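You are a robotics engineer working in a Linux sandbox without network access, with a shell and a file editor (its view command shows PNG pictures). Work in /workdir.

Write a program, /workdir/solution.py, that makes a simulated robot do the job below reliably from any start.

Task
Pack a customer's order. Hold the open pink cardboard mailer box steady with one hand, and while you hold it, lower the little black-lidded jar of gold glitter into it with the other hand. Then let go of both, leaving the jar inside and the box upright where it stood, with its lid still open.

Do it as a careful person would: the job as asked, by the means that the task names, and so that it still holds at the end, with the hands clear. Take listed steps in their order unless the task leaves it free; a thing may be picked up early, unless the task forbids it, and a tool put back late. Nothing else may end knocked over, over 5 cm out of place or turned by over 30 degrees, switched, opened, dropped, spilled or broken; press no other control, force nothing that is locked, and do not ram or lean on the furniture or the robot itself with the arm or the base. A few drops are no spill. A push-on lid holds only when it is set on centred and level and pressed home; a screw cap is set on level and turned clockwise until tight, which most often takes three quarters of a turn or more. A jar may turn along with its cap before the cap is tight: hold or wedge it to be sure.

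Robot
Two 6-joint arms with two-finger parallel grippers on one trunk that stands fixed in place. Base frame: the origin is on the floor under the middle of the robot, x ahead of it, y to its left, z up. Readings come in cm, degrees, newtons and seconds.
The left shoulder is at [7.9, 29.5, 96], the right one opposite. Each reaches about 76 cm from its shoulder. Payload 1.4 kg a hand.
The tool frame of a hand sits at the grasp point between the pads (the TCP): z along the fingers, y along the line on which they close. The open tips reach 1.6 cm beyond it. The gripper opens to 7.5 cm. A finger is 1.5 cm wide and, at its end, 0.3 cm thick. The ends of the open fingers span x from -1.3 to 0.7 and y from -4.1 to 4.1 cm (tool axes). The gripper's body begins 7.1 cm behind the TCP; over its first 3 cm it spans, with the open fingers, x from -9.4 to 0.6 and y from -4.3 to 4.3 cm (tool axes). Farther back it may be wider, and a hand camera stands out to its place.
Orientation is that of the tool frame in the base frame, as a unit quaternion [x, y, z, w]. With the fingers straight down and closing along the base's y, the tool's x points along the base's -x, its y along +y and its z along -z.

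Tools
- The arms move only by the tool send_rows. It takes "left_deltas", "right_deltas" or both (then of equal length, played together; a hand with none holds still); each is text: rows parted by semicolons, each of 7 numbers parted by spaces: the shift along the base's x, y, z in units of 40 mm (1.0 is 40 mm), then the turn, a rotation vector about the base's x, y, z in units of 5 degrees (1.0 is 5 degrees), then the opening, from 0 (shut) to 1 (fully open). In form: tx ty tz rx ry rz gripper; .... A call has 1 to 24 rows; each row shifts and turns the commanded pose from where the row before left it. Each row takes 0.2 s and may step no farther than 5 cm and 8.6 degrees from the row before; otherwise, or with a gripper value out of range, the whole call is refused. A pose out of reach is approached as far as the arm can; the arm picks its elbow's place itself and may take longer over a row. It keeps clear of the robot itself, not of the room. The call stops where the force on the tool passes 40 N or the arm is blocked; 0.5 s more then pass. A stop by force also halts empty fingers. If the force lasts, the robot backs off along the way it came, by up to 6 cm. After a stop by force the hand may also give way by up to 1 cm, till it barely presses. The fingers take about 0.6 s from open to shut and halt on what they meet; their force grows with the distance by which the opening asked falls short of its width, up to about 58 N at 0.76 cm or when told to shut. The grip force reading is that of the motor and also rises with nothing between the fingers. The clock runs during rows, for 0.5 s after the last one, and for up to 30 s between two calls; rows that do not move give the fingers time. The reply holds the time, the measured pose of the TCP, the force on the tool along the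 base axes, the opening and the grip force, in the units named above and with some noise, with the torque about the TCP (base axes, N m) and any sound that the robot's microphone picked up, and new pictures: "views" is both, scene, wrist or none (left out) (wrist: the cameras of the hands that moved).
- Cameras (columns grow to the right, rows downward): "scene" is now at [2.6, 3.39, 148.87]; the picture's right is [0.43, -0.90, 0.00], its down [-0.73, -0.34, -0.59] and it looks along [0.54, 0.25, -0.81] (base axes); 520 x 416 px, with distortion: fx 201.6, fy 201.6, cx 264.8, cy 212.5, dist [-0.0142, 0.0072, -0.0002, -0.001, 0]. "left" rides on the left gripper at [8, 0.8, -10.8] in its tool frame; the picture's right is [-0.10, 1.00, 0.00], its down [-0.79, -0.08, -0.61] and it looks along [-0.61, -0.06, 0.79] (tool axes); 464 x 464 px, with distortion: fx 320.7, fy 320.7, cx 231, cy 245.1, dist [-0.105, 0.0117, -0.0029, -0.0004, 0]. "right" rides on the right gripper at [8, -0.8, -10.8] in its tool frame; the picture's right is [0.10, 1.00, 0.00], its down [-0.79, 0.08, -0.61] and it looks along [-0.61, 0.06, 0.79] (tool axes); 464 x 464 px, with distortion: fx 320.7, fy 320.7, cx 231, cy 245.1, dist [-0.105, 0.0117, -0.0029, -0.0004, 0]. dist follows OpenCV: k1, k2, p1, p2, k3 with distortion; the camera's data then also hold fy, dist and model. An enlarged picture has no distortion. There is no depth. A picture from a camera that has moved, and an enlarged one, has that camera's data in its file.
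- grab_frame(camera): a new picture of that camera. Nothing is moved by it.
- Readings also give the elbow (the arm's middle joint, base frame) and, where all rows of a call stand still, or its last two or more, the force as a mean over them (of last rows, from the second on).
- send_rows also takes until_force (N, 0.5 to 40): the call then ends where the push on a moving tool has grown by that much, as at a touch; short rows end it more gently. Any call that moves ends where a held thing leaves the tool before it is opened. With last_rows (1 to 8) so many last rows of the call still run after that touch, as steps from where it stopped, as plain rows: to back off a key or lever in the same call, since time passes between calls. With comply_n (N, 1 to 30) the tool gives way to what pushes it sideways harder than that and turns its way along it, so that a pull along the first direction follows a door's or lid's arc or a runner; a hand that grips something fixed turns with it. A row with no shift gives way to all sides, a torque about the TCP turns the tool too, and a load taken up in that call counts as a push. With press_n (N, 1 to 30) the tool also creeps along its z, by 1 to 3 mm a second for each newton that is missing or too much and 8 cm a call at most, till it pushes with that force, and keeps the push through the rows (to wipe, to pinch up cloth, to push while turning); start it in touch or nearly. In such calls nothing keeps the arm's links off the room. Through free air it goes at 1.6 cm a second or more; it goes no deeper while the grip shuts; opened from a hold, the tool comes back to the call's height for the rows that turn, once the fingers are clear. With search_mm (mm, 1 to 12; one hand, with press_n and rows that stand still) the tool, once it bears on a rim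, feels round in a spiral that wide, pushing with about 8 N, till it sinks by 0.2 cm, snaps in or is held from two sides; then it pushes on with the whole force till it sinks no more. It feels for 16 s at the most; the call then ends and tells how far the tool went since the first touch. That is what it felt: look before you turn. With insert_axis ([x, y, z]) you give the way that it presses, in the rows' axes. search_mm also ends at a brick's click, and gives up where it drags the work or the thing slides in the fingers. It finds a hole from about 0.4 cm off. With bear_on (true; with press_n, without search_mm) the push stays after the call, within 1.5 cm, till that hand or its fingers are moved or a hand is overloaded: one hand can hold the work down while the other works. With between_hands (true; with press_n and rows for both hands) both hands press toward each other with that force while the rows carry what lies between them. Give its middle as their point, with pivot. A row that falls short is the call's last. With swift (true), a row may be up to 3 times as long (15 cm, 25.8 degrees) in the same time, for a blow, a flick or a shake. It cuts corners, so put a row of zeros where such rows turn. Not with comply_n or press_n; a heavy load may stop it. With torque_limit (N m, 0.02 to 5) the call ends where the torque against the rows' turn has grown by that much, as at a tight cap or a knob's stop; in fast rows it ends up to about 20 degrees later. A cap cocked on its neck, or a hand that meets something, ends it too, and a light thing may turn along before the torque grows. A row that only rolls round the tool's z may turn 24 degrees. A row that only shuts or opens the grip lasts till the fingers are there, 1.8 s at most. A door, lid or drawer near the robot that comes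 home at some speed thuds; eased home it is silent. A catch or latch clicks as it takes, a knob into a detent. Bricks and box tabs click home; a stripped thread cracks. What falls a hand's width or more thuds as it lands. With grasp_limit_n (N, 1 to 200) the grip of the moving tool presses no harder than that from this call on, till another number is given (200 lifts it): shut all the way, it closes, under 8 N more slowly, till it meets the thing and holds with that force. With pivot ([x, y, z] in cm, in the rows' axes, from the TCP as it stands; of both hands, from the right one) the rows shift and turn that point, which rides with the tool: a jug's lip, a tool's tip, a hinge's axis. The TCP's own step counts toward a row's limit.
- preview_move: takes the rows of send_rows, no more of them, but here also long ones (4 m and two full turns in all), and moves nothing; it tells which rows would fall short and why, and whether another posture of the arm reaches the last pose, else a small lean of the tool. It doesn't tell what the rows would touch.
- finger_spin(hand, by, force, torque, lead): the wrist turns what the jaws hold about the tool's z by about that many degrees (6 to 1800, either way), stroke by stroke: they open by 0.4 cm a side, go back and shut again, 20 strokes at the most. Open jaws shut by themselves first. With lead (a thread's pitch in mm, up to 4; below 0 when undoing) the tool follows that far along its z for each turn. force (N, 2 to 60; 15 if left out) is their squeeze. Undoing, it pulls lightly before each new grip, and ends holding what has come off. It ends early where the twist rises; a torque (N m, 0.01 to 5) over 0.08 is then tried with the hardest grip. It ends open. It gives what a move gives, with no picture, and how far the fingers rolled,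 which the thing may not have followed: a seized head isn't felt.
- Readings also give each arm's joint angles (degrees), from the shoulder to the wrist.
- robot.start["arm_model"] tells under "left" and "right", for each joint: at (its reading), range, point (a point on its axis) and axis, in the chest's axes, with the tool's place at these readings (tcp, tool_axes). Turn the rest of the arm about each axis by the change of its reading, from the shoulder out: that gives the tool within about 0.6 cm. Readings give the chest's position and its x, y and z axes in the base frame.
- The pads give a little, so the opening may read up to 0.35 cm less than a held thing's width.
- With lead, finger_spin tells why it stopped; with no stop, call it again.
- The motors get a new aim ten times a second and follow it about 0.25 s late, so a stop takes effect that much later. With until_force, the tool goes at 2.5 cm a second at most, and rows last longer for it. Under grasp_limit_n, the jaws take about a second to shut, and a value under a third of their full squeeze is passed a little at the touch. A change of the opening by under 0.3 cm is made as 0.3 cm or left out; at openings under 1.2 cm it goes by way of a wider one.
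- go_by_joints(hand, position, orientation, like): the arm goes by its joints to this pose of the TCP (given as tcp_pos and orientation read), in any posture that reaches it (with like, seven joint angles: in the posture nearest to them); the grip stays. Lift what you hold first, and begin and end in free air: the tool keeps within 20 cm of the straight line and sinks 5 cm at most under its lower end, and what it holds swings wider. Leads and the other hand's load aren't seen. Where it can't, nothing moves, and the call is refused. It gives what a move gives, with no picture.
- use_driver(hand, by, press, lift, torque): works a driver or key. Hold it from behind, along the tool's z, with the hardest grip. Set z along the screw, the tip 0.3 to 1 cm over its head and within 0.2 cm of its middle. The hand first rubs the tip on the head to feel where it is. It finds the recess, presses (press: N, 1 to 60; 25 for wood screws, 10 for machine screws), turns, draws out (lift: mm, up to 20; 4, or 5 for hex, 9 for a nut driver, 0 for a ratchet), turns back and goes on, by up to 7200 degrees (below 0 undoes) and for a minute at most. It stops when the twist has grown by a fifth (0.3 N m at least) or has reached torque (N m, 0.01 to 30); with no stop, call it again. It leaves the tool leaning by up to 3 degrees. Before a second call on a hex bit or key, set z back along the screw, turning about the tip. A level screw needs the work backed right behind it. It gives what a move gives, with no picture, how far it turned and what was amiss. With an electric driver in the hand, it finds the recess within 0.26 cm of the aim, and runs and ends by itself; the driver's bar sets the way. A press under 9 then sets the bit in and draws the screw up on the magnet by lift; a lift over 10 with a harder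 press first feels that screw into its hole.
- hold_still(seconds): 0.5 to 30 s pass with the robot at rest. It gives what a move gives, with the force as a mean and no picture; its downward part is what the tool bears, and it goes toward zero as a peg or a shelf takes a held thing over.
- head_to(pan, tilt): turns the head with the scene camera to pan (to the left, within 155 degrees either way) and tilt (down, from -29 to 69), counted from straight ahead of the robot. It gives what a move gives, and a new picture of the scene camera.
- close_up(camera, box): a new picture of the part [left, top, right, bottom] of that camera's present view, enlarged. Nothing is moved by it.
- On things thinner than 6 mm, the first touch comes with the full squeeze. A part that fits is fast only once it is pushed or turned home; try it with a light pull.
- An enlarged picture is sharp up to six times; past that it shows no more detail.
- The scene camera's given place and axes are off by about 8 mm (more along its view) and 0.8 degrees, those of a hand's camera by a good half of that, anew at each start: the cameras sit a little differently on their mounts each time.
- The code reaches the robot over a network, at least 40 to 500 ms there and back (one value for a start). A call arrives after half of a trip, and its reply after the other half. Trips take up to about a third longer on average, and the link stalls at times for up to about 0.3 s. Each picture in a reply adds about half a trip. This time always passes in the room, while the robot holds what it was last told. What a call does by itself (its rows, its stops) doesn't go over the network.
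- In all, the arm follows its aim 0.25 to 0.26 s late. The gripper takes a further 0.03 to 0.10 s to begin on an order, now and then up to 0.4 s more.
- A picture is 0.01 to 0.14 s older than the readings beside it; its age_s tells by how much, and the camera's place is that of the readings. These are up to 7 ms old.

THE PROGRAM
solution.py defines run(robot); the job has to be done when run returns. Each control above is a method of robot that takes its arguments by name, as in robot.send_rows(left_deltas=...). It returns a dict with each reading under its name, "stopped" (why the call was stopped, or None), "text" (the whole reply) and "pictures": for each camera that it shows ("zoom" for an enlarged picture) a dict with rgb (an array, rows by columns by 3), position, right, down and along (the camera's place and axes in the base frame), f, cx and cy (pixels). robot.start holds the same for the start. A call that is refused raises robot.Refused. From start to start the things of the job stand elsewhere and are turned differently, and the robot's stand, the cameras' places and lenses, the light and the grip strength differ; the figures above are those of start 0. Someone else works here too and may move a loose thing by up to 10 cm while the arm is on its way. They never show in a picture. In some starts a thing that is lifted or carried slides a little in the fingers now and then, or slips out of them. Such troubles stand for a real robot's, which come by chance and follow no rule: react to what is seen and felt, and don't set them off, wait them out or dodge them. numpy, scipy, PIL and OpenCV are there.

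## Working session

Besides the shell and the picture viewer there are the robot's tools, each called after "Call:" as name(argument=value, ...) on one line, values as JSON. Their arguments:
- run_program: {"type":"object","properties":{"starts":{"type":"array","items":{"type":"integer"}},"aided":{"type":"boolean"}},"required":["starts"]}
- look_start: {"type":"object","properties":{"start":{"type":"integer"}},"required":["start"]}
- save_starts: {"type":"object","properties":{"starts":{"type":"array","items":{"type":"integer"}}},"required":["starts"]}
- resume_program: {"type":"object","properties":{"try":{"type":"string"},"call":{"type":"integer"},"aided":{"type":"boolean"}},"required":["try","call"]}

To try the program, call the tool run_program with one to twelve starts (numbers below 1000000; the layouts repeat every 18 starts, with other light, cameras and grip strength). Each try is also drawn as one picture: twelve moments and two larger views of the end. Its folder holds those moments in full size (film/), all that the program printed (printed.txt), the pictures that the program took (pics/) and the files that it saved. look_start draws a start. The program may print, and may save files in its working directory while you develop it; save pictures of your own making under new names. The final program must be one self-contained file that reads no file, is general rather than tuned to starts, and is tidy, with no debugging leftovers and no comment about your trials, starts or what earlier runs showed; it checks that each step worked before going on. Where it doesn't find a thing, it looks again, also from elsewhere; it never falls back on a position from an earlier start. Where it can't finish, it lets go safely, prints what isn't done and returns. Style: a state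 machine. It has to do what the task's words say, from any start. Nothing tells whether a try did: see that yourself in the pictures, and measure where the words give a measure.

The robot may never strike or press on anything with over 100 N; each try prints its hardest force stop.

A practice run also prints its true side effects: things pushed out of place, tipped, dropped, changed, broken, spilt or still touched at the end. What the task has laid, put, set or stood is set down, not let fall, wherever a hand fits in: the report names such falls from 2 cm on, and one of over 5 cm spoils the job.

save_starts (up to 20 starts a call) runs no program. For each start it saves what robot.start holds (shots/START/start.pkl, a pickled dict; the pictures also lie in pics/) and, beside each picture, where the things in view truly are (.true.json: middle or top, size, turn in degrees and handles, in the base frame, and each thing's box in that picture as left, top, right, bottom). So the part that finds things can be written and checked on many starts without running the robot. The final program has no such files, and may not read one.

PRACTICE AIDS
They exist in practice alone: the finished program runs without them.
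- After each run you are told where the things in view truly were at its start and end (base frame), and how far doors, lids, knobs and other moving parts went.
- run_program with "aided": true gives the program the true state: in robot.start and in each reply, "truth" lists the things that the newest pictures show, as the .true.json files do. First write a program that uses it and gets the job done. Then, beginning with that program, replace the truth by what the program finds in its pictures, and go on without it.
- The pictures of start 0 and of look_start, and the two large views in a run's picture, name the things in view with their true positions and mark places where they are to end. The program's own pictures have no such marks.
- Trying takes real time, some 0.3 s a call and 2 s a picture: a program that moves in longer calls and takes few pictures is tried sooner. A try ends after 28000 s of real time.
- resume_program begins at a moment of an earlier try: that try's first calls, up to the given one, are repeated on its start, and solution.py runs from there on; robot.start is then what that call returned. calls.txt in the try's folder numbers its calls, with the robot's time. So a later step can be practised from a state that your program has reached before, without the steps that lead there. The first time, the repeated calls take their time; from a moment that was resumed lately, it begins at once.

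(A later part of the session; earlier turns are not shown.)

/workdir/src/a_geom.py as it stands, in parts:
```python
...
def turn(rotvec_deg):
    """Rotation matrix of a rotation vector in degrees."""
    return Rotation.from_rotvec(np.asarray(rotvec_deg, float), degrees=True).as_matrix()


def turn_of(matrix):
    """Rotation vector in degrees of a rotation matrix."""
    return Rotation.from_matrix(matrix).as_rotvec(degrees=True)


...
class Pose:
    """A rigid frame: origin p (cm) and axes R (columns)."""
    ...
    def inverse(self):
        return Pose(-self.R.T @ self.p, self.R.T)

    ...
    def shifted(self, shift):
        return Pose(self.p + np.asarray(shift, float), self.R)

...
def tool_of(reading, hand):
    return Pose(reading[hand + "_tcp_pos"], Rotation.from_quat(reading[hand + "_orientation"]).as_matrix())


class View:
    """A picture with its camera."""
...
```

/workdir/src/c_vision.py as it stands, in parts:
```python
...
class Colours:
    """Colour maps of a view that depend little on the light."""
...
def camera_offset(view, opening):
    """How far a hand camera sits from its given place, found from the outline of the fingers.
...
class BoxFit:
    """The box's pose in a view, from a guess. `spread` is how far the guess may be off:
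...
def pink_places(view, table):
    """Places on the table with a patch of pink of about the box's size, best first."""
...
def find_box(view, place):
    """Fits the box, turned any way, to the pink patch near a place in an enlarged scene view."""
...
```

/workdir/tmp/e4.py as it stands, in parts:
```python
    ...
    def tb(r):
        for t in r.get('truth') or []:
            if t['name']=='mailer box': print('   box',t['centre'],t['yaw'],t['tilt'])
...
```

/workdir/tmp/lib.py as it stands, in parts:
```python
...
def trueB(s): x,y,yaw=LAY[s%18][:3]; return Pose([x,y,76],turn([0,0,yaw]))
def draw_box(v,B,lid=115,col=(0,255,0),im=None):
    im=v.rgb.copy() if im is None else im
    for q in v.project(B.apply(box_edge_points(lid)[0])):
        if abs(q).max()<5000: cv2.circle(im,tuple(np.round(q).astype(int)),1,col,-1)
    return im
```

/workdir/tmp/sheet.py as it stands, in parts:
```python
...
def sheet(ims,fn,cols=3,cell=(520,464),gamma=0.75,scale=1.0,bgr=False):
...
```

```bash
cd /workdir && cat src/c_vision.py
```

```text
# ---------------------------------------------------------------- vision

def sample(image, pixels):
    return ndimage.map_coordinates(image, [pixels[..., 1], pixels[..., 0]], order=1, mode="nearest")


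def along_lines(corners, count):
    """Evenly spread points, and their directions, on the lines between successive corners."""
    a, b = np.asarray(corners[:-1], float), np.asarray(corners[1:], float)
    share = (np.arange(count) + 0.5)[None, :, None] / count
    return (a[:, None] + share * (b - a)[:, None]).reshape(-1, 3), np.repeat(unit(b - a), count, 0)


def normals_in(view, points, directions):
    """Pixels of points on edges, and the edges' normals in the picture."""
    pixels = view.project(points)
    return pixels, unit(view.project(points + 0.05 * directions) - pixels)[:, ::-1] * [1, -1]


class Colours:
    """Colour maps of a view that depend little on the light."""

    def __init__(self, view):
        logs = np.log(cv2.GaussianBlur(view.rgb.astype(np.float32), (0, 0), 0.8) + 8)
        self.light = logs.mean(2)
        self.warmth = logs[..., 0] - logs[..., 2]
        self.pinkness = logs[..., 0] + logs[..., 2] - 2 * logs[..., 1]
        pink = (self.pinkness > 0.25) & (self.warmth > -0.05) & (self.warmth < 0.6)
        self.pink = cv2.morphologyEx(pink.astype(np.uint8), cv2.MORPH_OPEN, np.ones((2, 2), np.uint8)) > 0
        # Dark grey may be a hand in front of the box, so only the rest tells where the box is not.
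        bright = self.light > np.percentile(self.light, 90) - 0.4
        self.not_box = (self.pinkness < 0.16) & ((self.warmth > 0.25) | bright)


def camera_offset(view, opening):
    """How far a hand camera sits from its given place, found from the outline of the fingers.
    The view's pose is in the tool frame. Returns the offset and the outline's contrast."""
    light = Colours(view).light
    points, outward = [], []
    for side in (-1, 1):
        corners = np.array([[-2.8, 0, -1.55], [-1.7, 0, 0.1], [-0.28, 0, 1.62], [0.7, 0.03, 1.62],
                            [0.7, 0.27, 1.6], [0.75, 0.68, -1.2], [0.7, 1.5, -3.2]])
        p, directions = along_lines((corners + [0, opening / 2, 0]) * [1, side, 1], 6)
        points.append(p)
        outward.append(side * normals_in(view, p, directions)[1])
    points, outward = np.vstack(points), np.vstack(outward)
    best, contrast = np.zeros(3), 0.0
    for reach, count, probe in ((2.0, 21, 4.0), (0.3, 11, 2.0), (0.09, 7, 1.2)):
        steps = np.linspace(-reach, reach, count)
        offsets = best + np.stack(np.meshgrid(steps / 2, steps / 2, steps), -1).reshape(-1, 3) @ view.pose.R.T
        pixels = view.project(points[None] - offsets[:, None])
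        rise = sample(light, pixels + probe * outward) - sample(light, pixels - probe * outward)
        score = np.tanh(rise / 0.4).mean(1)
        best, contrast = offsets[score.argmax()], score.max()
    return best, contrast


def nudged(pose, step, pivot):
    """The pose shifted by step[:3] and turned about the pivot by step[3:6]."""
    R = turn(step[3:6])
    return Pose(pivot + R @ (pose.p - pivot) + step[:3], R @ pose.R)


def box_silhouette(view, pose, lid_angle=LID_OPEN):
    mask = np.zeros(view.rgb.shape[:2], np.uint8)
    plates = box_plates(lid_angle)
    share = np.arange(6)[None, None, :, None] / 6
    rims = (plates[:, :, None] + share * (np.roll(plates, -1, 1) - plates)[:, :, None]).reshape(len(plates), -1, 3)
    for rim in np.round(view.project(pose.apply(rims)) * 8).astype(np.int32):
        cv2.fillPoly(mask, [rim], 1, shift=3)
    return cv2.morphologyEx(mask, cv2.MORPH_CLOSE, np.ones((3, 3), np.uint8))


def box_overlap(colours, silhouette):
    """How well a silhouette agrees with the pink in a picture, from 0 to 1."""
    inside = silhouette > 0
    labels, _ = ndimage.label(colours.pink)
    touched = np.isin(labels, np.unique(labels[inside & colours.pink]))
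    shared = np.count_nonzero(inside & colours.pink)
    return shared / (np.count_nonzero(touched) + np.count_nonzero(inside & colours.not_box) + 30.0)


def box_edge_points(lid_angle):
    edges = [along_lines(np.vstack([plate, plate[:1]]), count)
             for plate, count in zip(box_plates(lid_angle), (20, 20, 20, 20, 1, 20, 8, 3))]
    return np.vstack([e[0] for e in edges]), np.vstack([e[1] for e in edges])


def match_box_outline(view, colours, pose, lid_angle, reach):
    """Pairs the model's outline with the nearest borders of pink within `reach` pixels."""
    points, directions = box_edge_points(lid_angle)
    pixels, normals = normals_in(view, pose.apply(points), directions @ pose.R.T)
    mask = box_silhouette(view, pose, lid_angle).astype(np.float32)
    drop = sample(mask, pixels - 1.8 * normals) - sample(mask, pixels + 1.8 * normals)
    index = np.flatnonzero((np.abs(drop) > 0.9) & view.inside(pixels, 5)
                           & (view.pose.local(pose.apply(points))[:, 2] > 3))
    pixels, normals = pixels[index], normals[index] * np.sign(drop[index])[:, None]
    steps = np.arange(-reach - 4, reach + 4.1, 0.5)
    lines = pixels[:, None] + steps[None, :, None] * normals[:, None]
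    pinkness, clear = sample(colours.pinkness, lines), sample(colours.not_box.astype(np.float32), lines)
    here, beyond, middle = pinkness[:, 8:-8], pinkness[:, 9:-7], (pinkness[:, :-16] + pinkness[:, 16:]) / 2
    border = ((pinkness[:, :-16] > 0.24) & (clear[:, 16:] > 0.5) & (here >= middle) & (beyond < middle)
              & view.inside(lines[:, 16:]))
    offsets = np.where(border, steps[8:-8] + 0.5 * (here - middle) / np.maximum(here - beyond, 1e-4), np.inf)
    offsets = offsets[np.arange(len(index)), np.abs(offsets).argmin(1)] if len(index) else np.zeros(0)
    found = np.isfinite(offsets)
    return index[found], pixels[found] + offsets[found, None] * normals[found], normals[found]


def robust_step(misses, state, spread, scale):
    """One Gauss-Newton step on pixel misses, drawn toward a zero state with the given spread.
    Returns the new state and its covariance."""
    miss = misses(state)
    slopes = np.stack([(misses(state + 0.01 * e) - miss) / 0.01 for e in np.eye(len(state))], 1)
    weight = 1 / (scale ** 2 + miss ** 2) / 4
    information = slopes.T @ (slopes * weight[:, None]) + np.diag(1 / spread ** 2)
    step = np.linalg.solve(information, slopes.T @ (weight * miss) + state / spread ** 2)
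    return state - step, np.linalg.inv(information)


class BoxFit:
    """The box's pose in a view, from a guess. `spread` is how far the guess may be off:
    shifts (3), turns about the pivot (3) and the lid's angle."""

    def __init__(self, view, colours, guess, lid_angle, pivot, spread, start=None):
        spread = np.asarray(spread, float)
        state = np.zeros(7) if start is None else np.asarray(start, float)
        for reach in (60, 45, 32, 22, 15, 10, 7, 5, 4, 3):
            index, targets, normals = match_box_outline(view, colours, nudged(guess, state, pivot),
                                                        lid_angle + state[6], reach)
            points = box_edge_points(lid_angle)[0][index]
            swing = box_edge_points(lid_angle + 1.0)[0][index] - points

            def misses(s):
                seen = view.project(nudged(guess, s, pivot).apply(points + s[6] * swing))
                return np.sum((seen - targets) * normals, 1)

            for _ in range(3):
                state, covariance = robust_step(misses, state, spread, reach / 5)
        self.pose, self.lid_angle = nudged(guess, state, pivot), lid_angle + state[6]
        self.edges = int(np.sum(np.abs(misses(state)) < 1.5))
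        self.doubt = float(np.sqrt(np.trace(covariance[:3, :3])))
        self.overlap = box_overlap(colours, box_silhouette(view, self.pose, self.lid_angle))
        self.good = self.overlap > 0.88 and self.edges >= 40 and self.edges > 0.6 * len(index)


def pink_places(view, table):
    """Places on the table with a patch of pink of about the box's size, best first."""
    count, _, stats, centres = cv2.connectedComponentsWithStats(Colours(view).pink.astype(np.uint8))
    places = []
    for stat, centre in zip(stats[1:], centres[1:]):
        place = view.on_level(centre, table + 4)
        area = stat[cv2.CC_STAT_AREA] * (view.pose.local(place)[2] / view.f[0]) ** 2
        if 50 < area < 600 and np.linalg.norm(place[:2]) < 90:
            places.append((abs(np.log(area / 250)), place))
    return [place for _, place in sorted(places, key=lambda entry: entry[0])]


def find_box(view, place):
    """Fits the box, turned any way, to the pink patch near a place in an enlarged scene view."""
    colours = Colours(view)
    labels, count = ndimage.label(colours.pink)
    if not count:
        return None
    rows, columns = np.nonzero(labels == 1 + np.bincount(labels.ravel())[1:].argmax())
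    middle, table = np.array([columns.mean(), rows.mean()]), place[2] - 4
    guesses = []
    for yaw in range(-180, 180, 10):
        pose = Pose([*place[:2], table], turn([0, 0, yaw]))
        for _ in range(2):
            m = cv2.moments(box_silhouette(view, pose), True)
            drawn = np.array([m["m10"], m["m01"]]) / max(m["m00"], 1)
            pose = pose.shifted(view.on_level(middle, place[2]) - view.on_level(drawn, place[2]))
        mask = box_silhouette(view, pose) > 0
        guesses.append((np.sum(mask & colours.pink) / np.sum(mask | colours.pink), pose))
    guesses.sort(key=lambda entry: -entry[0])
    fits = [BoxFit(view, colours, pose, LID_OPEN, pose.p, [3, 3, 2, 0.6, 0.6, 15, 2]) for _, pose in guesses[:5]]
    return max(fits, key=lambda fit: fit.overlap)


def cap_places(view, centre, reach, table):
    """Places on the table, near a centre, that look like a small dark round cap; best first."""
    light = Colours(view).light
    steps = np.arange(-reach, reach + 0.01, 0.5)
    grid = np.stack(np.meshgrid(centre[0] + steps, centre[1] + steps, [table + JAR_HEIGHT], indexing="ij"), -1)[:, :, 0]
    toward = unit((view.pose.p - grid) * [1, 1, 0])
    across = np.cross(UP, toward)

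    def ring(radius, angles, drop=0.0):
        return np.stack([sample(light, view.project(
            grid + radius * (np.cos(a) * toward + np.sin(a) * across) - drop * UP)) for a in np.radians(angles)])

    cap = np.sort(np.concatenate([ring(0, [0]), ring(1.5, range(0, 360, 45))]), 0)[-2]
    around = np.concatenate([ring(2.9, range(90, 271, 30)), ring(JAR_RADIUS, (-40, 0, 40), 2.6)])
    score = np.where(view.inside(view.project(grid), 4), np.sort(around, 0)[2:5].mean(0) - cap, 0)
    peaks = (score == ndimage.maximum_filter(score, 9)) & (score > 0.35)
    order = np.argsort(-score[peaks])
    return list(grid[peaks][order] - JAR_HEIGHT * UP)


class JarFit:
    """The foot of the upright jar in a view, from the outline of its black cap."""

    def __init__(self, view, guess, height_spread):
        colours = Colours(view)
        spread, state = np.array([2.0, 2.0, height_spread]), np.zeros(3)
        toward = unit((view.pose.p - guess) * [1, 1, 0])
        across = np.cross(UP, toward)
        distance = np.linalg.norm((view.pose.p - guess)[:2])
        size = JAR_RADIUS * view.f[0] / np.linalg.norm(view.pose.p - guess)
        graze = np.arccos(min(JAR_RADIUS / max(distance, 1e-3), 1.0))
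        angles = np.linspace(graze, 2 * np.pi - graze, 25)[:, None]
        rim = JAR_RADIUS * (np.cos(angles) * toward + np.sin(angles) * across) + JAR_HEIGHT * UP
        points, directions = along_lines(np.vstack([rim[:1] - 0.6 * UP, rim, rim[-1:] - 0.6 * UP]), 2)
        for share in (0.45, 0.3, 0.15, 0.08):
            pixels, normals = normals_in(view, guess + state + points, directions)
            middle = view.project(guess + state + (JAR_HEIGHT - 0.4) * UP)
            normals *= np.sign(np.sum(normals * (pixels - middle), 1))[:, None]
            reach = max(share * size, 2.5)
            steps = np.arange(-reach - 1.5, reach + 1.6, 0.25)
            level = np.exp(sample(colours.light, pixels[:, None] + steps[None, :, None] * normals[:, None]))
            rise = (level[:, 12:] - level[:, :-12]) / level.min(1, keepdims=True)
            found = rise.max(1) > 0.3
            targets = pixels + steps[6:-6][rise.argmax(1), None] * normals

            def misses(s):
                return np.sum((view.project(guess + s + points) - targets) * normals, 1)[found]

            for _ in range(3):
                state, covariance = robust_step(misses, state, spread, reach / 5)
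        self.foot = guess + state
        self.share = float(np.sum(np.abs(misses(state)) < 1.2)) / len(points)
        self.doubt = float(np.sqrt(np.trace(covariance)))
        a, h = (g.reshape(-1, 1) for g in np.meshgrid(np.radians(np.arange(-70, 71, 5)), np.arange(0.3, 2.6, 0.1)))
        body = view.project(self.foot + JAR_RADIUS * (np.cos(a) * toward + np.sin(a) * across) + h * UP)
        top = view.project(self.foot + 0.6 * (rim - JAR_HEIGHT * UP) + JAR_HEIGHT * UP)
        self.darkness = float(np.percentile(sample(colours.light, body), 85) - np.median(sample(colours.light, top)))
        self.gold = float(np.percentile(sample(colours.warmth, body), 95) - np.median(sample(colours.warmth, top)))
        self.good = self.share > 0.6 and self.darkness > 0.4 and self.gold > 0.25
```

```bash
cd /workdir && cat tmp/lib.py tmp/sheet.py tmp/plan0.py tmp/plan1.py src/x_move.py; cat tmp/layouts.json; ls runs tmp
```

```text
import sys,pickle,json,time,glob,os
sys.path.insert(0,'/workdir/tmp')
for _f in sorted(glob.glob('/workdir/src/[a-f]_*.py')): exec(compile(open(_f).read(),_f,'exec'))
from sheet import sheet
np.set_printoptions(precision=2,suppress=True,linewidth=200)
LAY=json.load(open('/workdir/tmp/layouts.json'))
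def shot(s): return pickle.load(open(f'/workdir/shots/{s}/start.pkl','rb'))
def trueB(s): x,y,yaw=LAY[s%18][:3]; return Pose([x,y,76],turn([0,0,yaw]))
def draw_box(v,B,lid=115,col=(0,255,0),im=None):
    im=v.rgb.copy() if im is None else im
    for q in v.project(B.apply(box_edge_points(lid)[0])):
        if abs(q).max()<5000: cv2.circle(im,tuple(np.round(q).astype(int)),1,col,-1)
    return im
import cv2,numpy as np
def sheet(ims,fn,cols=3,cell=(520,464),gamma=0.75,scale=1.0,bgr=False):
    out=[]
    for im in ims:
        im=np.asarray(im)
        if not bgr: im=im[:,:,::-1]
        if im.shape[1]>cell[0] or im.shape[0]>cell[1]:
            k=min(cell[0]/im.shape[1],cell[1]/im.shape[0]); im=cv2.resize(im,None,fx=k,fy=k,interpolation=cv2.INTER_AREA)
        o=np.zeros((cell[1],cell[0],3),np.uint8); o[:im.shape[0],:im.shape[1]]=im[:cell[1],:cell[0]]
        out.append((255*(o/255.)**gamma).astype(np.uint8))
    while len(out)%cols: out.append(out[0]*0)
    S=np.vstack([np.hstack(out[i:i+cols]) for i in range(0,len(out),cols)])
    if scale!=1: S=cv2.resize(S,None,fx=scale,fy=scale,interpolation=cv2.INTER_AREA)
    cv2.imwrite(fn,S)
import sys,pickle,json,time
exec(open('/workdir/src/a_geom.py').read()); exec(open('/workdir/src/b_shapes.py').read())
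np.set_printoptions(precision=1,suppress=True,linewidth=200)
def bodies(arm,p,R,opening,jar=False):
    q,j,m=arm.solve(p,R); S=hand_spheres(opening)
    c=p[:,None]+np.einsum('kij,nj->kni',R,S[:,:3]); r=S[:,3]+np.minimum(.04*np.linalg.norm(S[:,:3],axis=1),.6)
    sh,el,pj,wr=j.transpose(1,0,2); side=np.cross(UP,unit((wr-sh)*[1,1,0])); top=np.cross(unit(wr-pj),side)
    links=[wr+4.5*top,pj+2*top]+[pj+(el-pj)*t for t in (.15,.35,.55,.75)]
    c=np.concatenate([c,np.stack(links,1)],1); r=np.r_[r,4.2,4.8,4.2,4.2,4.5,5]
    if jar:
        J=jar_spheres(); c=np.concatenate([c,p[:,None]+J[:,:3]],1); r=np.r_[r,J[:,3]]
    return c,r,m
def boxgap(c,r,B):
    l=B.local(c); best=np.full(c.shape[:2],99.)
    for i,P in enumerate(box_plates()):
        if i==4: continue
        e=np.array([P[1]-P[0],P[3]-P[0]]); n=np.linalg.norm(e,axis=1); ax=np.r_[e/n[:,None],[unit(np.cross(*e))]]
        d=np.maximum(abs((l-P.mean(0))@ax.T)-[n[0]/2,n[1]/2,.1],0); best=np.minimum(best,np.linalg.norm(d,axis=-1))
    return (best-r).min(1)
def tablegap(c,r): return np.where(r>1,c[...,2]-r-TABLE_Z,9).min(1)
def plan(arms,B,J,holder,packer,verbose=True):
    H=[]
    for w,(mid,dirn,span) in enumerate([([BOX_DEPTH-.08,0],90,5.5),([0,BOX_WIDTH-.08],0,3),([0,-BOX_WIDTH+.08],0,3)]):
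        for s in np.linspace(-span,span,5):
            for f in (0,180):
                for ln in range(-40,41,10):
                    pt=np.r_[np.array(mid)+s*np.array([np.cos(np.radians(dirn)),np.sin(np.radians(dirn))]),3.0]
                    H.append([*B.apply(pt),wrap(B.yaw+dirn+f),ln,w,s])
    H=np.array(H); R=tool_axes(H[:,3],H[:,4]); sc=np.full(len(H),9.)
    for back in (0,3,6,9):
        c,r,m=bodies(arms[holder],H[:,:3]-back*R[...,2],R,4.0); sc=np.minimum.reduce([sc,boxgap(c,r,B)+.3,tablegap(c,r),m/4])
    H=H[sc>.8];R=R[sc>.8]; hs=sc[sc>.8]
    if not len(H): return None
    hc,hr,_=bodies(arms[holder],H[:,:3],R,.2)
    leans=np.arange(-30,46,5); heads=np.arange(-180,180,10)
    g=np.array([[*J,78.1,h,l] for l in leans for h in heads]); R=tool_axes(g[:,3],g[:,4]); sc=np.full(len(g),9.)
    for back in (0,4,8):
        c,r,m=bodies(arms[packer],g[:,:3]-back*R[...,2],R,7.5); sc=np.minimum.reduce([sc,boxgap(c,r,B),tablegap(c,r)+.5,m/4])
    ps=sc.reshape(len(leans),-1).max(1)
    P=np.array([[*B.apply([u,v,2.3]),h,l,u,v,s] for l,s in zip(leans,ps) if s>.5 for h in heads for u in (-1.2,0,1.2) for v in (-4,-2,0,2,4)])
    if not len(P): return None
    R=tool_axes(P[:,3],P[:,4]); k=np.minimum(arms[packer].solve(P[:,:3],R)[2],arms[packer].solve(P[:,:3]+6*UP,R)[2])>3; P=P[k];R=R[k]; sc=P[:,7].copy()
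    if not len(P): return None
    for up in (6,3,0):
        c,r,m=bodies(arms[packer],P[:,:3]+up*UP,R,5.4,True); sc=np.minimum.reduce([sc,boxgap(c,r,B)+.3,tablegap(c,r)+.5,m/4])
    k=sc>.7; P=P[k];c=c[k];sc=sc[k]
    if not len(P): return None
    o=np.argsort(-sc)[:400]; P=P[o];c=c[o];sc=sc[o]
    best=None; cf=(c.reshape(-1,3)-B.p).astype(np.float32); c2=(cf**2).sum(1)
    for i in range(len(H)):
        h=(hc[i]-B.p).astype(np.float32); d=np.sqrt(np.maximum(c2[:,None]+(h**2).sum(1)-2*cf@h.T,0))-hr.astype(np.float32)
        gap=(d.min(1).reshape(len(P),-1)-r).min(1); tot=np.minimum(np.minimum(sc,hs[i]),gap/2)+.02*gap-.003*abs(P[:,4]); k=tot.argmax()
        if best is None or tot[k]>best[0]: best=(tot[k],H[i,3:],P[k,3:],hs[i],sc[k],gap[k])
    return best
d0=pickle.load(open('/workdir/shots/0/start.pkl','rb'))
arms={h:Arm(d0['arm_model'][h],chest_of(d0)) for h in ('left','right')}
LAY=[]
for s in range(18):
    T={}
    for c in ['scene','left','right']:
        for o in json.load(open(f'/workdir/shots/{s}/pics/000_{c}.true.json'))['things']: T[o['name']]=o
    LAY.append((*T['mailer box']['centre'][:2],T['mailer box']['yaw'],*T['glitter jar']['centre'][:2]))
json.dump(LAY,open('/workdir/tmp/layouts.json','w'))
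for s,(x,y,yaw,jx,jy) in enumerate(LAY):
    for hp in (('left','right'),('right','left')):
        t=time.time(); b=plan(arms,upright(x,y,yaw),(jx,jy),*hp)
        print(s,hp[0][0],None if b is None else ('%.2f'%b[0],b[1],b[2],np.array(b[3:])),'%.1fs'%(time.time()-t))
import sys,pickle,json,time
exec(open('/workdir/src/a_geom.py').read()); exec(open('/workdir/src/b_shapes.py').read())
np.set_printoptions(precision=1,suppress=True,linewidth=200)
src=open('/workdir/tmp/plan0.py').read(); exec(src[src.index('def bodies'):src.index('def plan')].replace('.04*','.025*').replace(',.6)',',.4)'))
d0=pickle.load(open('/workdir/shots/0/start.pkl','rb'))
arms={h:Arm(d0['arm_model'][h],chest_of(d0)) for h in ('left','right')}
LAY=json.load(open('/workdir/tmp/layouts.json'))
def holds(arm,B,corner):
    H=[]
    for w,(mid,dirn,span) in enumerate([([BOX_DEPTH-.08,0],90,6.4),([0,BOX_WIDTH-.08],0,4),([0,-BOX_WIDTH+.08],0,4)]):
        for s in np.linspace(-span,span,9):
            for f in (0,180):
                for ln in range(-30,51,5):
                    pt=np.r_[np.array(mid)+s*np.array([np.cos(np.radians(dirn)),np.sin(np.radians(dirn))]),3.7]
                    H.append([*B.apply(pt),wrap(B.yaw+dirn+f),ln,w,s])
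    if corner:
      for sy in (-1,1):
        for f in (0,180):
            for ln in range(-30,51,5):
                hd=B.yaw-sy*45+f
                H.append([*(B.apply([BOX_DEPTH-.55,sy*(BOX_WIDTH-.55),3.7])-.3*np.array([np.cos(np.radians(hd)),np.sin(np.radians(hd)),0])),wrap(hd),ln,3,sy])
    H=np.array(H); R=tool_axes(H[:,3],H[:,4]); sc=np.full(len(H),9.)
    for back in (0,2.5,5,8):
        c,r,m=bodies(arm,H[:,:3]-back*R[...,2],R,4.0); g=boxgap(c,r,B)+np.where(H[:,5]==3,1.0,0)
        sc=np.minimum.reduce([sc,g,tablegap(c,r),m/3])
    k=sc>.3; return H[k],R[k],sc[k]
def plan(B,J,holder,packer,corner,tilt):
    H,R,hs=holds(arms[holder],B,corner)
    if not len(H): return 'nohold'
    hc,hr,_=bodies(arms[holder],H[:,:3],R,.8)
    leans=np.arange(-30,51,5); heads=np.arange(-180,180,10)
    g=np.array([[*J,78.6,h,l] for l in leans for h in heads]); R=tool_axes(g[:,3],g[:,4]); sc=np.full(len(g),9.)
    for back in (0,4,8):
        c,r,m=bodies(arms[packer],g[:,:3]-back*R[...,2],R,7.0); sc=np.minimum.reduce([sc,boxgap(c,r,B),tablegap(c,r),m/3])
    ps=sc.reshape(len(leans),-1).max(1)
    if tilt: ps=ndimage.maximum_filter1d(ps,2*tilt//5+1,mode='nearest')
    P=np.array([[*B.apply([u,v,2.8]),h,l,u,v,s,ro] for l,s in zip(leans,ps) if s>.5 for h in heads for u in (-2,-1,0,1,2) for v in (-4.8,-4,-3,-1.5,0,1.5,3,4,4.8) for ro in ((0,) if not tilt else (-tilt,0,tilt))])
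    if not len(P): return 'nopick'
    R=tool_axes(P[:,3],P[:,4]); R=Rotation.from_rotvec(np.cross(R[...,1],UP)*P[:,8:9],degrees=True).as_matrix()@R
    k=np.minimum(arms[packer].solve(P[:,:3],R)[2],arms[packer].solve(P[:,:3]+5*UP,R)[2])>2; P=P[k];R=R[k]; sc=P[:,7].copy()
    if not len(P): return 'noreach'
    for up in (5,2.5,0):
        c,r,m=bodies(arms[packer],P[:,:3]+up*UP,R,5.0); JS=jar_spheres()
        sc=np.minimum.reduce([sc,boxgap(c,r,B),tablegap(c,r),m/3,boxgap(P[:,None,:3]+JS[:,:3]-.8*UP,JS[:,3],B)])
        k=sc>.4; P=P[k];c=c[k];sc=sc[k];R=R[k]
        if not len(P): return 'noplace'
    from scipy.spatial import cKDTree
    best=(-9,); o=np.argsort(-hs)
    near=np.linalg.norm(hand_spheres(5)[:,:3],axis=1)
    for i in o:
        if hs[i]<best[0]: break
        k=np.where(sc>best[0])[0]
        if not len(k): break
        h=(hc[i]-B.p).astype(np.float32)
        for sub in (slice(None,None,7),slice(None)):
            cc=(c[k][:,sub]-B.p).astype(np.float32); cf=cc.reshape(-1,3)
            d=np.sqrt(np.maximum((cf**2).sum(1)[:,None]+(h**2).sum(1)-2*cf@h.T,0))-hr.astype(np.float32)
            gap=(d.min(1).reshape(len(k),-1)-r[sub]).min(1); m=gap/1.5>best[0]; k=k[m]; gap=gap[m]
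            if not len(k): break
        if not len(k): continue
        tot=np.minimum(np.minimum(sc[k],hs[i]),gap/1.5); j=tot.argmax()
        if tot[j]>best[0]: best=(tot[j],H[i,3:],P[k[j],[3,4,5,6,8]],gap[j])
    return '%.2f H%s P%s gap %.1f'%best
if __name__=='__main__':
  for s,(x,y,yaw,jx,jy) in enumerate(LAY):
    B=upright(x,y,yaw)
    print(s,'wall:',plan(B,(jx,jy),'left','right',0,0),'| corner:',plan(B,(jx,jy),'left','right',1,0),'| swapped:',plan(B,(jx,jy),'right','left',1,0),flush=True)
import pickle
np.set_printoptions(precision=2,suppress=True,linewidth=200)
class X:
    def __init__(s,robot):
        s.robot=robot; s.r=robot.start; s.log=[]
        s.arms={h:Arm(s.r['arm_model'][h],chest_of(s.r)) for h in ('left','right')}
        s.open={h:s.r[h+'_grip_width']/7.5 for h in s.arms}
        s.truth={t['name']:t for t in (s.r.get('truth') or [])}
    def tool(s,h): return tool_of(s.r,h)
    def move(s,goals,step=3.0,rstep=7.0,still=0,**kw):
        n=1
        for h,g in goals.items():
            d,a=s.tool(h).gap(g); n=max(n,int(np.ceil(d/step)),int(np.ceil(a/rstep)))
        rows={}
        for h,g in goals.items():
            T=s.tool(h); row=np.r_[(g.p-T.p)/4/n,turn_of(g.R@T.R.T)/5/n,s.open[h]]
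            rows[h]=[' '.join('%.4f'%v for v in row)]*n+['0 0 0 0 0 0 %.3f'%s.open[h]]*still
        for i in range(0,n+still,24):
            s.r=s.robot.send_rows(**{h+'_deltas':';'.join(v[i:i+24]) for h,v in rows.items()},**kw)
        for l in s.r['text'].split('\n'):
            if 'reach' in l or 'stop' in l or 'sound' in l: print('  !',l)
        for h,g in goals.items():
            T=s.tool(h); print(h,'err',T.p-g.p,turn_of(T.R@g.R.T),'F',s.r[h+'_wrist_force'],s.r['stopped'])
    def grip(s,h,o,**kw):
        s.open[h]=o; s.r=s.robot.send_rows(**{h+'_deltas':'0 0 0 0 0 0 %.3f'%o},**kw)
    def keep(s,tag,r,cam):
        for t in r.get('truth') or []: s.truth[t['name']]=t
        s.log.append(dict(tag=tag,pic=r['pictures'][cam],r={k:v for k,v in s.r.items() if k not in('pictures','text')},truth=dict(s.truth)))
        return View(r['pictures'][cam])
    def shot(s,tag,cam): return s.keep(tag,s.robot.grab_frame(camera=cam),cam)
    def head(s,pan,tilt):
        s.r=s.robot.head_to(pan=pan,tilt=tilt); s.scene=s.keep('scene',s.r,'scene'); return s.scene
    def zoom(s,tag,p,half):
        v=s.scene; c=v.project(np.array(p,float)); k=half*v.f[0]/v.pose.local(p)[2]
        box=[int(c[0]-1.25*k),int(c[1]-k),int(c[0]+1.25*k),int(c[1]+k)]
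        return s.keep(tag,s.robot.close_up(camera='scene',box=box),'zoom')
    def park(s):
        s.move({'left':Pose([26,44,100],tool_axes(20,10)),'right':Pose([26,-44,100],tool_axes(-20,10))})
    def save(s): pickle.dump(s.log,open('log.pkl','wb'))
[[38.0, 14.9, -172.0, 49.0, -8.0], [45.9, 10.2, 145.0, 54.0, -8.0], [42.2, 13.4, -113.0, 49.0, -8.0], [50.6, 14.1, -56.0, 59.0, -13.0], [44.6, 13.9, 21.0, 54.0, -8.0], [43.2, 10.8, 171.0, 54.0, -3.0], [53.5, 20.2, 156.0, 54.0, -8.0], [56.5, 11.5, -10.0, 59.0, -8.0], [46.1, 9.7, 26.0, 54.0, -8.0], [38.5, 7.2, -9.0, 49.0, -13.0], [46.4, 9.8, -68.0, 54.0, -8.0], [48.1, 16.4, -140.0, 54.0, -3.0], [37.4, 3.3, 6.0, 49.0, -8.0], [45.6, 18.0, 171.0, 49.0, -8.0], [55.1, 12.1, -174.0, 54.0, -3.0], [47.5, 8.5, -100.0, 49.0, -8.0], [45.5, -10.7, -33.0, 32.5, -36.8], [48.9, 17.3, -20.0, 54.0, -13.0]]runs:
002_start0
003_start2
004_start14
005_start2
005_start9

tmp:
a.png
e2.py
e3.py
e4.py
layouts.json
left.png
lib.py
plan0.py
plan1.py
plan2.py
right.png
scene0.png
scene1.png
scene2.png
sheet.py
t1.py
t2.py
t3.py
t4.py
t5.py
t6.py
t7.py
t8.py
t9.py
```

```bash
cd /workdir && ls runs/005_start2 runs/005_start2/* | head -50; cat tmp/plan2.py | head -40; cat tmp/t9.py; cat shots/0/pics/000_scene.true.json | head -c 2500
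```

```text
runs/005_start2/calls.txt
runs/005_start2/film.png
runs/005_start2/log.pkl
runs/005_start2/printed.txt
runs/005_start2/solution.py

runs/005_start2:
calls.txt
film
film.png
log.pkl
pics
printed.txt
solution.py

runs/005_start2/film:
00_0s.png
01_5s.png
02_12s.png
03_36s.png
04_41s.png
05_48s.png
06_48s.png
07_68s.png
08_74s.png
09_80s.png
10_101s.png
11_104s.png

runs/005_start2/pics:
000_left.json
000_left.png
000_right.json
000_right.png
000_scene.json
000_scene.png
002_scene.json
002_scene.png
005_left.json
005_left.png
009_left.json
009_left.png
010_left.json
010_left.png
011_zoom.json
011_zoom.png
014_left.json
014_left.png
017_left.json
017_left.png
exec(open('/workdir/tmp/plan1.py').read().split("if __name__")[0])
for s in (3,6,7,14,11):
    x,y,yaw,jx,jy=LAY[s]; B=upright(x,y,yaw)
    for tilt in (5,10,15): print(s,tilt,plan(B,(jx,jy),'left','right',1,tilt),flush=True)
exec(open('/workdir/tmp/lib.py').read())
O=[]
for s in range(18):
    d=shot(s)
    for h in ('left','right'):
        v=View(d['pictures'][h]); T=tool_of(d,h); v.pose=T.inverse()@v.pose; t=time.time()
        o,c=camera_offset(v,7.5); t1=time.time()-t; O.append(o@v.pose.R); v.pose=T@v.pose.shifted(o); B=trueB(s); t=time.time()
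        f=BoxFit(v,Colours(v),B,115,T.p,[1.5,1.5,1.5,4,4,4,.3]); t2=time.time()-t
        Re=B.R@f.pose.R.T; dd=B.p+Re@(T.p-f.pose.p)-T.p
        txt=''
        if h=='right':
            J=np.r_[LAY[s][3:],76.]; P=cap_places(v,J,12,76); fs=[JarFit(v,p,1.5) for p in P[:3]]
            txt=' '.join('%s%s sh%.2f dk%.2f g%.2f'%('+' if j.good else '-',j.foot-J,j.share,j.darkness,j.gold) for j in fs[:2])
        print(s,h[0],O[-1],'%.2f'%c,'|',f.good,'%.2f %d %.2f'%(f.overlap,f.edges,f.doubt),dd,turn_of(Re).round(1),txt)
print(np.mean(O,0),np.std(O,0),t1,t2)
{"time_s": 0.0, "things": [{"name": "mailer box", "centre": [38.0, 14.9, 78.0], "size": [11.0, 16.1, 4.0], "yaw": -172.0, "tilt": 0, "foot_top_z": [76.0, 80.0], "box": [255, 227, 303, 267]}, {"name": "glitter jar", "centre": [49.0, -8.0, 77.6], "size": [4.2, 4.2, 3.2], "yaw": -90.0, "tilt": 0, "foot_top_z": [76.0, 79.2]}, {"name": "mailer lid", "centre": [46.0, 16.0, 85.9], "handles": [[48.4, 16.4, 90.8]], "moves": "turns", "axis": [-0.14, 0.99, 0.0], "pivot": [43.4, 15.7, 80.1], "now": 115.0, "shut_open": [0.0, 115.0], "box": [264, 203, 309, 237]}, {"name": "lid", "centre": [49.0, -8.0, 79.1], "size": [4.2, 4.2, 0.8], "yaw": -90.0, "tilt": 0, "foot_top_z": [78.7, 79.5]}, {"name": "kitchen scale", "centre": [71.0, 16.0, 76.9], "size": [17.0, 22.0, 1.8], "yaw": -90.0, "tilt": 0, "foot_top_z": [76.0, 77.8], "box": [280, 171, 326, 211]}]}
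```

View /workdir/start0/pics/000_scene.png

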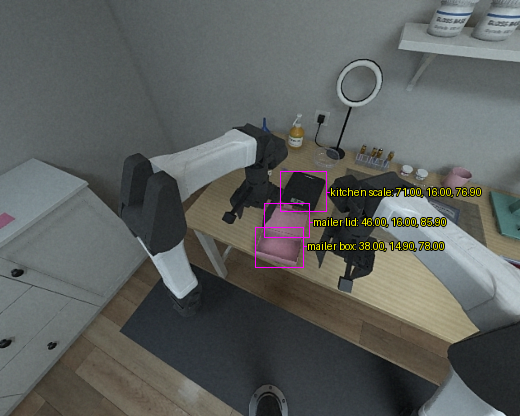

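```bash
cd /workdir && cat > tmp/t10.py <<'EOF'
exec(open('/workdir/tmp/lib.py').read())
ims=[]
for run in ('003_start2','005_start2','005_start9'):
    L=pickle.load(open(f'/workdir/runs/{run}/log.pkl','rb')); s=int(run.split('start')[1]); off=np.zeros(3)
    for e in L:
        v=View(e['pic']); tb=e['truth'].get('mailer box'); B=Pose([*tb['centre'][:2],76],turn([0,0,tb['yaw']])) if tb else trueB(s)
        print(run,e['tag'],v.size,end=' ')
        if e['tag']=='scene':
            print(pink_places(v,76),B.p); place=pink_places(v,76)[0]
        elif v.size[0]!=464 or 'dist' not in e['pic'] or not np.any(v.dist):
            t=time.time(); f=find_box(v,np.r_[B.p[:2]+[2,-2],80])
            if f: print(f.good,'%.2f %d'%(f.overlap,f.edges),f.pose.p-B.p,turn_of(f.pose.R@B.R.T),'%.1f'%f.lid_angle,'%.1fs'%(time.time()-t)); ims.append(draw_box(v,f.pose,f.lid_angle))
            else: print()
        else:
            T=tool_of(e['r'],'left'); v.pose=T.inverse()@v.pose; o,c=camera_offset(v,e['r']['left_grip_width'])
            if e['r']['left_grip_width']>3: off=o
            v.pose=T@v.pose.shifted(off)
            f=BoxFit(v,Colours(v),B,115,T.p,[1.5,1.5,1.5,4,4,4,.3]); Re=B.R@f.pose.R.T; dd=B.p+Re@(T.p-f.pose.p)-T.p
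            print(o,'%.2f'%c,f.good,'%.2f %d %.2f'%(f.overlap,f.edges,f.doubt),dd,turn_of(T.R.T@Re@T.R).round(1)); ims.append(draw_box(v,f.pose,f.lid_angle))
sheet(ims,'tmp/a.png',cols=6,cell=(464,464),scale=.62)
EOF
python3 tmp/t10.py; python3 -c "
import pickle;d=pickle.load(open('/workdir/shots/0/start.pkl','rb'));print(d['arm_model']['left']);print(d.keys())"
```

```text
003_start2 scene [520 416] [array([44.14, 17.5 , 80.  ])] [42.2 13.4 76. ]
003_start2 box [520 417] True 0.99 196 [-0.34 -0.02  1.15] [-0.25 -0.46  1.04] 115.7 0.8s
003_start2 jar [520 417] True 0.94 48 [ 0.13 -0.03  0.17] [-0.17  0.05  2.12] 115.0 0.5s
003_start2 hand_side [520 417] True 0.98 121 [-0.42 -0.07  1.39] [-0.41 -0.5   1.13] 115.2 0.7s
003_start2 hand_top [520 417] True 0.98 192 [-0.38 -0.05  1.32] [-0.35 -0.54  0.98] 115.5 0.8s
003_start2 hand_shut [520 417] True 0.99 82 [-0.19  0.03  1.01] [-0.31 -0.5   0.84] 115.7 0.6s
003_start2 wl [464 464] [-0.14 -0.47 -0.32] 0.83 True 0.99 187 0.15 [0.05 0.09 0.07] [ 0.   0.5 -2.9]
003_start2 wl [464 464] [-0.21 -0.49 -0.25] 0.73 True 0.99 143 0.15 [-0.24  0.31  0.03] [ 0.3  0.6 -2.5]
003_start2 wl [464 464] [-0.2  -0.48 -0.32] 0.70 True 0.99 92 0.16 [-0.24  0.19 -0.04] [ 0.   0.8 -2.6]
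003_start2 wl [464 464] [-0.27 -0.54 -0.26] 0.90 True 0.99 106 0.14 [-0.48  0.02  0.12] [ 0.7  0.5 -2.6]
003_start2 wl [464 464] [-0.25 -0.51 -0.27] 0.81 True 0.98 94 0.11 [-0.33  0.19  0.22] [ 1.1  0.3 -2.8]
003_start2 wl [464 464] [-0.15 -0.43 -0.3 ] 0.76 True 0.99 190 0.16 [0.1  0.32 0.05] [-0.   0.5 -2.5]
005_start2 scene [520 416] [array([44.32, 17.28, 80.  ])] [42.2 13.4 76. ]
005_start2 hover [464 464] [-0.23 -0.51 -0.23] 0.87 True 0.97 113 0.08 [-0.19  0.52  0.05] [ 1.3  0.  -3. ]
005_start2 at [464 464] [-0.42 -0.56  0.15] 0.58 True 0.96 76 0.15 [-0.34  0.53  0.08] [ 0.8  0.5 -2.9]
005_start2 shut [464 464] [-0.95 -0.55  1.01] 0.45 True 0.97 80 0.16 [-0.34  0.54  0.14] [ 0.7  0.6 -2.8]
005_start2 z [520 417] False 0.64 1 [ 6.72 -1.15  0.32] [  -0.01    0.   -116.74] 115.0 0.5s
005_start2 after [464 464] [-0.34 -0.55 -0.06] 0.88 True 0.97 105 0.08 [-0.33  0.58  0.07] [ 1.7 -0.  -2.6]
005_start2 hover [464 464] [-0.27 -0.51 -0.23] 0.92 True 0.98 145 0.06 [-0.18  0.49 -0.13] [ 1.4  0.3 -2.5]
005_start2 at [464 464] [-0.25 -0.53 -0.22] 0.82 True 0.96 84 0.21 [0.05 0.45 0.07] [ 1.1  0.5 -2.4]
005_start2 shut [464 464] [-0.13 -0.53 -0.38] 0.47 True 0.92 46 0.64 [ 0.48 -1.99 -0.5 ] [-2.1  0.3 -4.4]
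005_start2 z [520 417] False 0.73 7 [1.27 2.47 0.2 ] [-0.01 -0.   90.42] 115.0 0.5s
005_start2 after [464 464] [-0.21 -0.46 -0.24] 0.89 True 0.93 121 0.10 [-0.24  0.14  0.  ] [ 0.7  0.8 -3.3]
005_start2 hover [464 464] [-0.37 -0.55 -0.11] 0.87 True 0.96 99 0.10 [-0.29  0.46  0.02] [ 1.3  0.  -3.4]
005_start2 at [464 464] [-0.43 -0.57  0.14] 0.58 True 0.97 78 0.14 [-0.31  0.61  0.04] [-0.8  1.4 -4. ]
005_start2 shut [464 464] [-1.05 -0.59  1.18] 0.40 True 0.98 58 0.17 [-0.36  0.84  0.04] [ 0.9  0.8 -3.2]
005_start2 z [520 417] False 0.59 1 [ 7.63 -4.51  0.34] [ -0.     0.   -34.12] 115.0 0.5s
005_start2 after [464 464] [-0.37 -0.52 -0.06] 0.87 True 0.96 96 0.10 [-0.36  0.53  0.02] [ 1.7  0.1 -2.9]
005_start9 scene [520 416] [array([37.72,  7.76, 80.  ])] [38.5  7.2 76. ]
005_start9 hover [464 464] [-0.08 -0.06  0.06] 0.85 True 0.98 112 0.08 [0.   0.31 0.52] [ 0.8 -0.9  2. ]
005_start9 at [464 464] [-0.22 -0.05  0.35] 0.66 True 0.98 78 0.14 [-0.12  0.45  0.54] [ 1.  -0.8  2.1]
005_start9 shut [464 464] [-0.45 -0.09  0.66] 0.56 True 0.98 82 0.15 [-0.2   0.54  0.59] [ 1.  -0.7  2.3]
005_start9 z [520 417] False 1.00 28 [0.59 0.53 0.34] [ 0.03 -0.11 -1.15] 116.1 0.5s
005_start9 after [464 464] [-0.1  -0.05  0.12] 0.85 True 0.98 115 0.08 [-0.07  0.16  0.54] [ 1.  -0.8  2.3]
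005_start9 hover [464 464] [-0.09 -0.04  0.06] 0.86 True 0.98 102 0.11 [-0.02  0.29  0.57] [ 1.1 -0.3  1.9]
005_start9 at [464 464] [-0.12 -0.06  0.15] 0.70 True 0.97 76 0.15 [-0.    0.32  0.48] [ 1.7 -0.2  2.4]
005_start9 shut [464 464] [-0.4  -0.07  0.58] 0.57 True 0.98 77 0.17 [0.01 0.27 0.5 ] [ 1.9 -0.3  2.8]
005_start9 z [520 417] False 1.00 25 [0.51 0.52 0.4 ] [ 0.01 -0.12 -0.51] 116.0 0.5s
005_start9 after [464 464] [-0.07 -0.02  0.02] 0.84 True 0.97 116 0.08 [-0.03  0.01  0.52] [ 1.5 -0.4  2.4]
005_start9 hover [464 464] [-0.14 -0.07  0.15] 0.83 True 0.98 168 0.05 [-0.02  0.23  0.63] [ 0.8 -1.2  2.7]
005_start9 at [464 464] [-0.19 -0.06  0.27] 0.63 True 0.98 82 0.13 [0.04 0.2  0.48] [ 1.4 -1.   2.8]
005_start9 shut [464 464] [-0.51 -0.11  0.74] 0.62 True 0.98 77 0.47 [-0.16  0.54  0.59] [ 0.5 -0.7  2.3]
005_start9 z [520 417] False 1.00 30 [0.71 0.6  0.19] [ 0.01 -0.07 -1.29] 116.1 0.5s
005_start9 after [464 464] [-0.14 -0.07  0.14] 0.80 True 0.98 130 0.06 [-0.14  0.26  0.56] [ 0.6 -1.1  2.4]
{'at': [13.6, 9.66, 0.0, 91.45, 78.8, 89.67, 13.58], 'range': [[-148.0, 173.0], [-88.0, 118.0], [0.0, 0.0], [2.0, 175.0], [-88.0, 88.0], [2.0, 178.0], [-118.0, 118.0]], 'point': [[6.0, 30.0, -4.09], [7.94, 29.53, 0.0], [7.94, 29.53, 0.0], [12.25, 28.49, 26.03], [36.74, 22.56, 27.19], [40.59, 21.63, 19.8], [36.75, 22.54, 16.26]], 'axis': [[0.0, 0.0, -1.0], [0.2351, 0.972, 0.0], [0.0, 0.0, 0.0], [0.2351, 0.972, 0.0], [0.2351, 0.972, 0.0], [0.972, -0.2351, 0.0016], [-0.0002, 0.006, 1.0]], 'slides': [False, False, False, False, False, False, False], 'tcp': [32.36, 22.46, 3.16], 'tool_axes': [[-1.0, 0.0003, -0.0002], [0.0003, 1.0, -0.006], [0.0002, -0.006, -1.0]]}
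dict_keys(['stopped', 'text', 'clock', 'left_tcp_pos', 'left_orientation', 'left_wrist_force', 'left_torque', 'left_grip_width', 'left_grasp_force', 'left_joint angles', 'left_elbow', 'right_tcp_pos', 'right_orientation', 'right_wrist_force', 'right_torque', 'right_grip_width', 'right_grasp_force', 'right_joint angles', 'right_elbow', 'chest position', 'chest axes', 'head pan, tilt', 'pictures', 'arm_model'])
```

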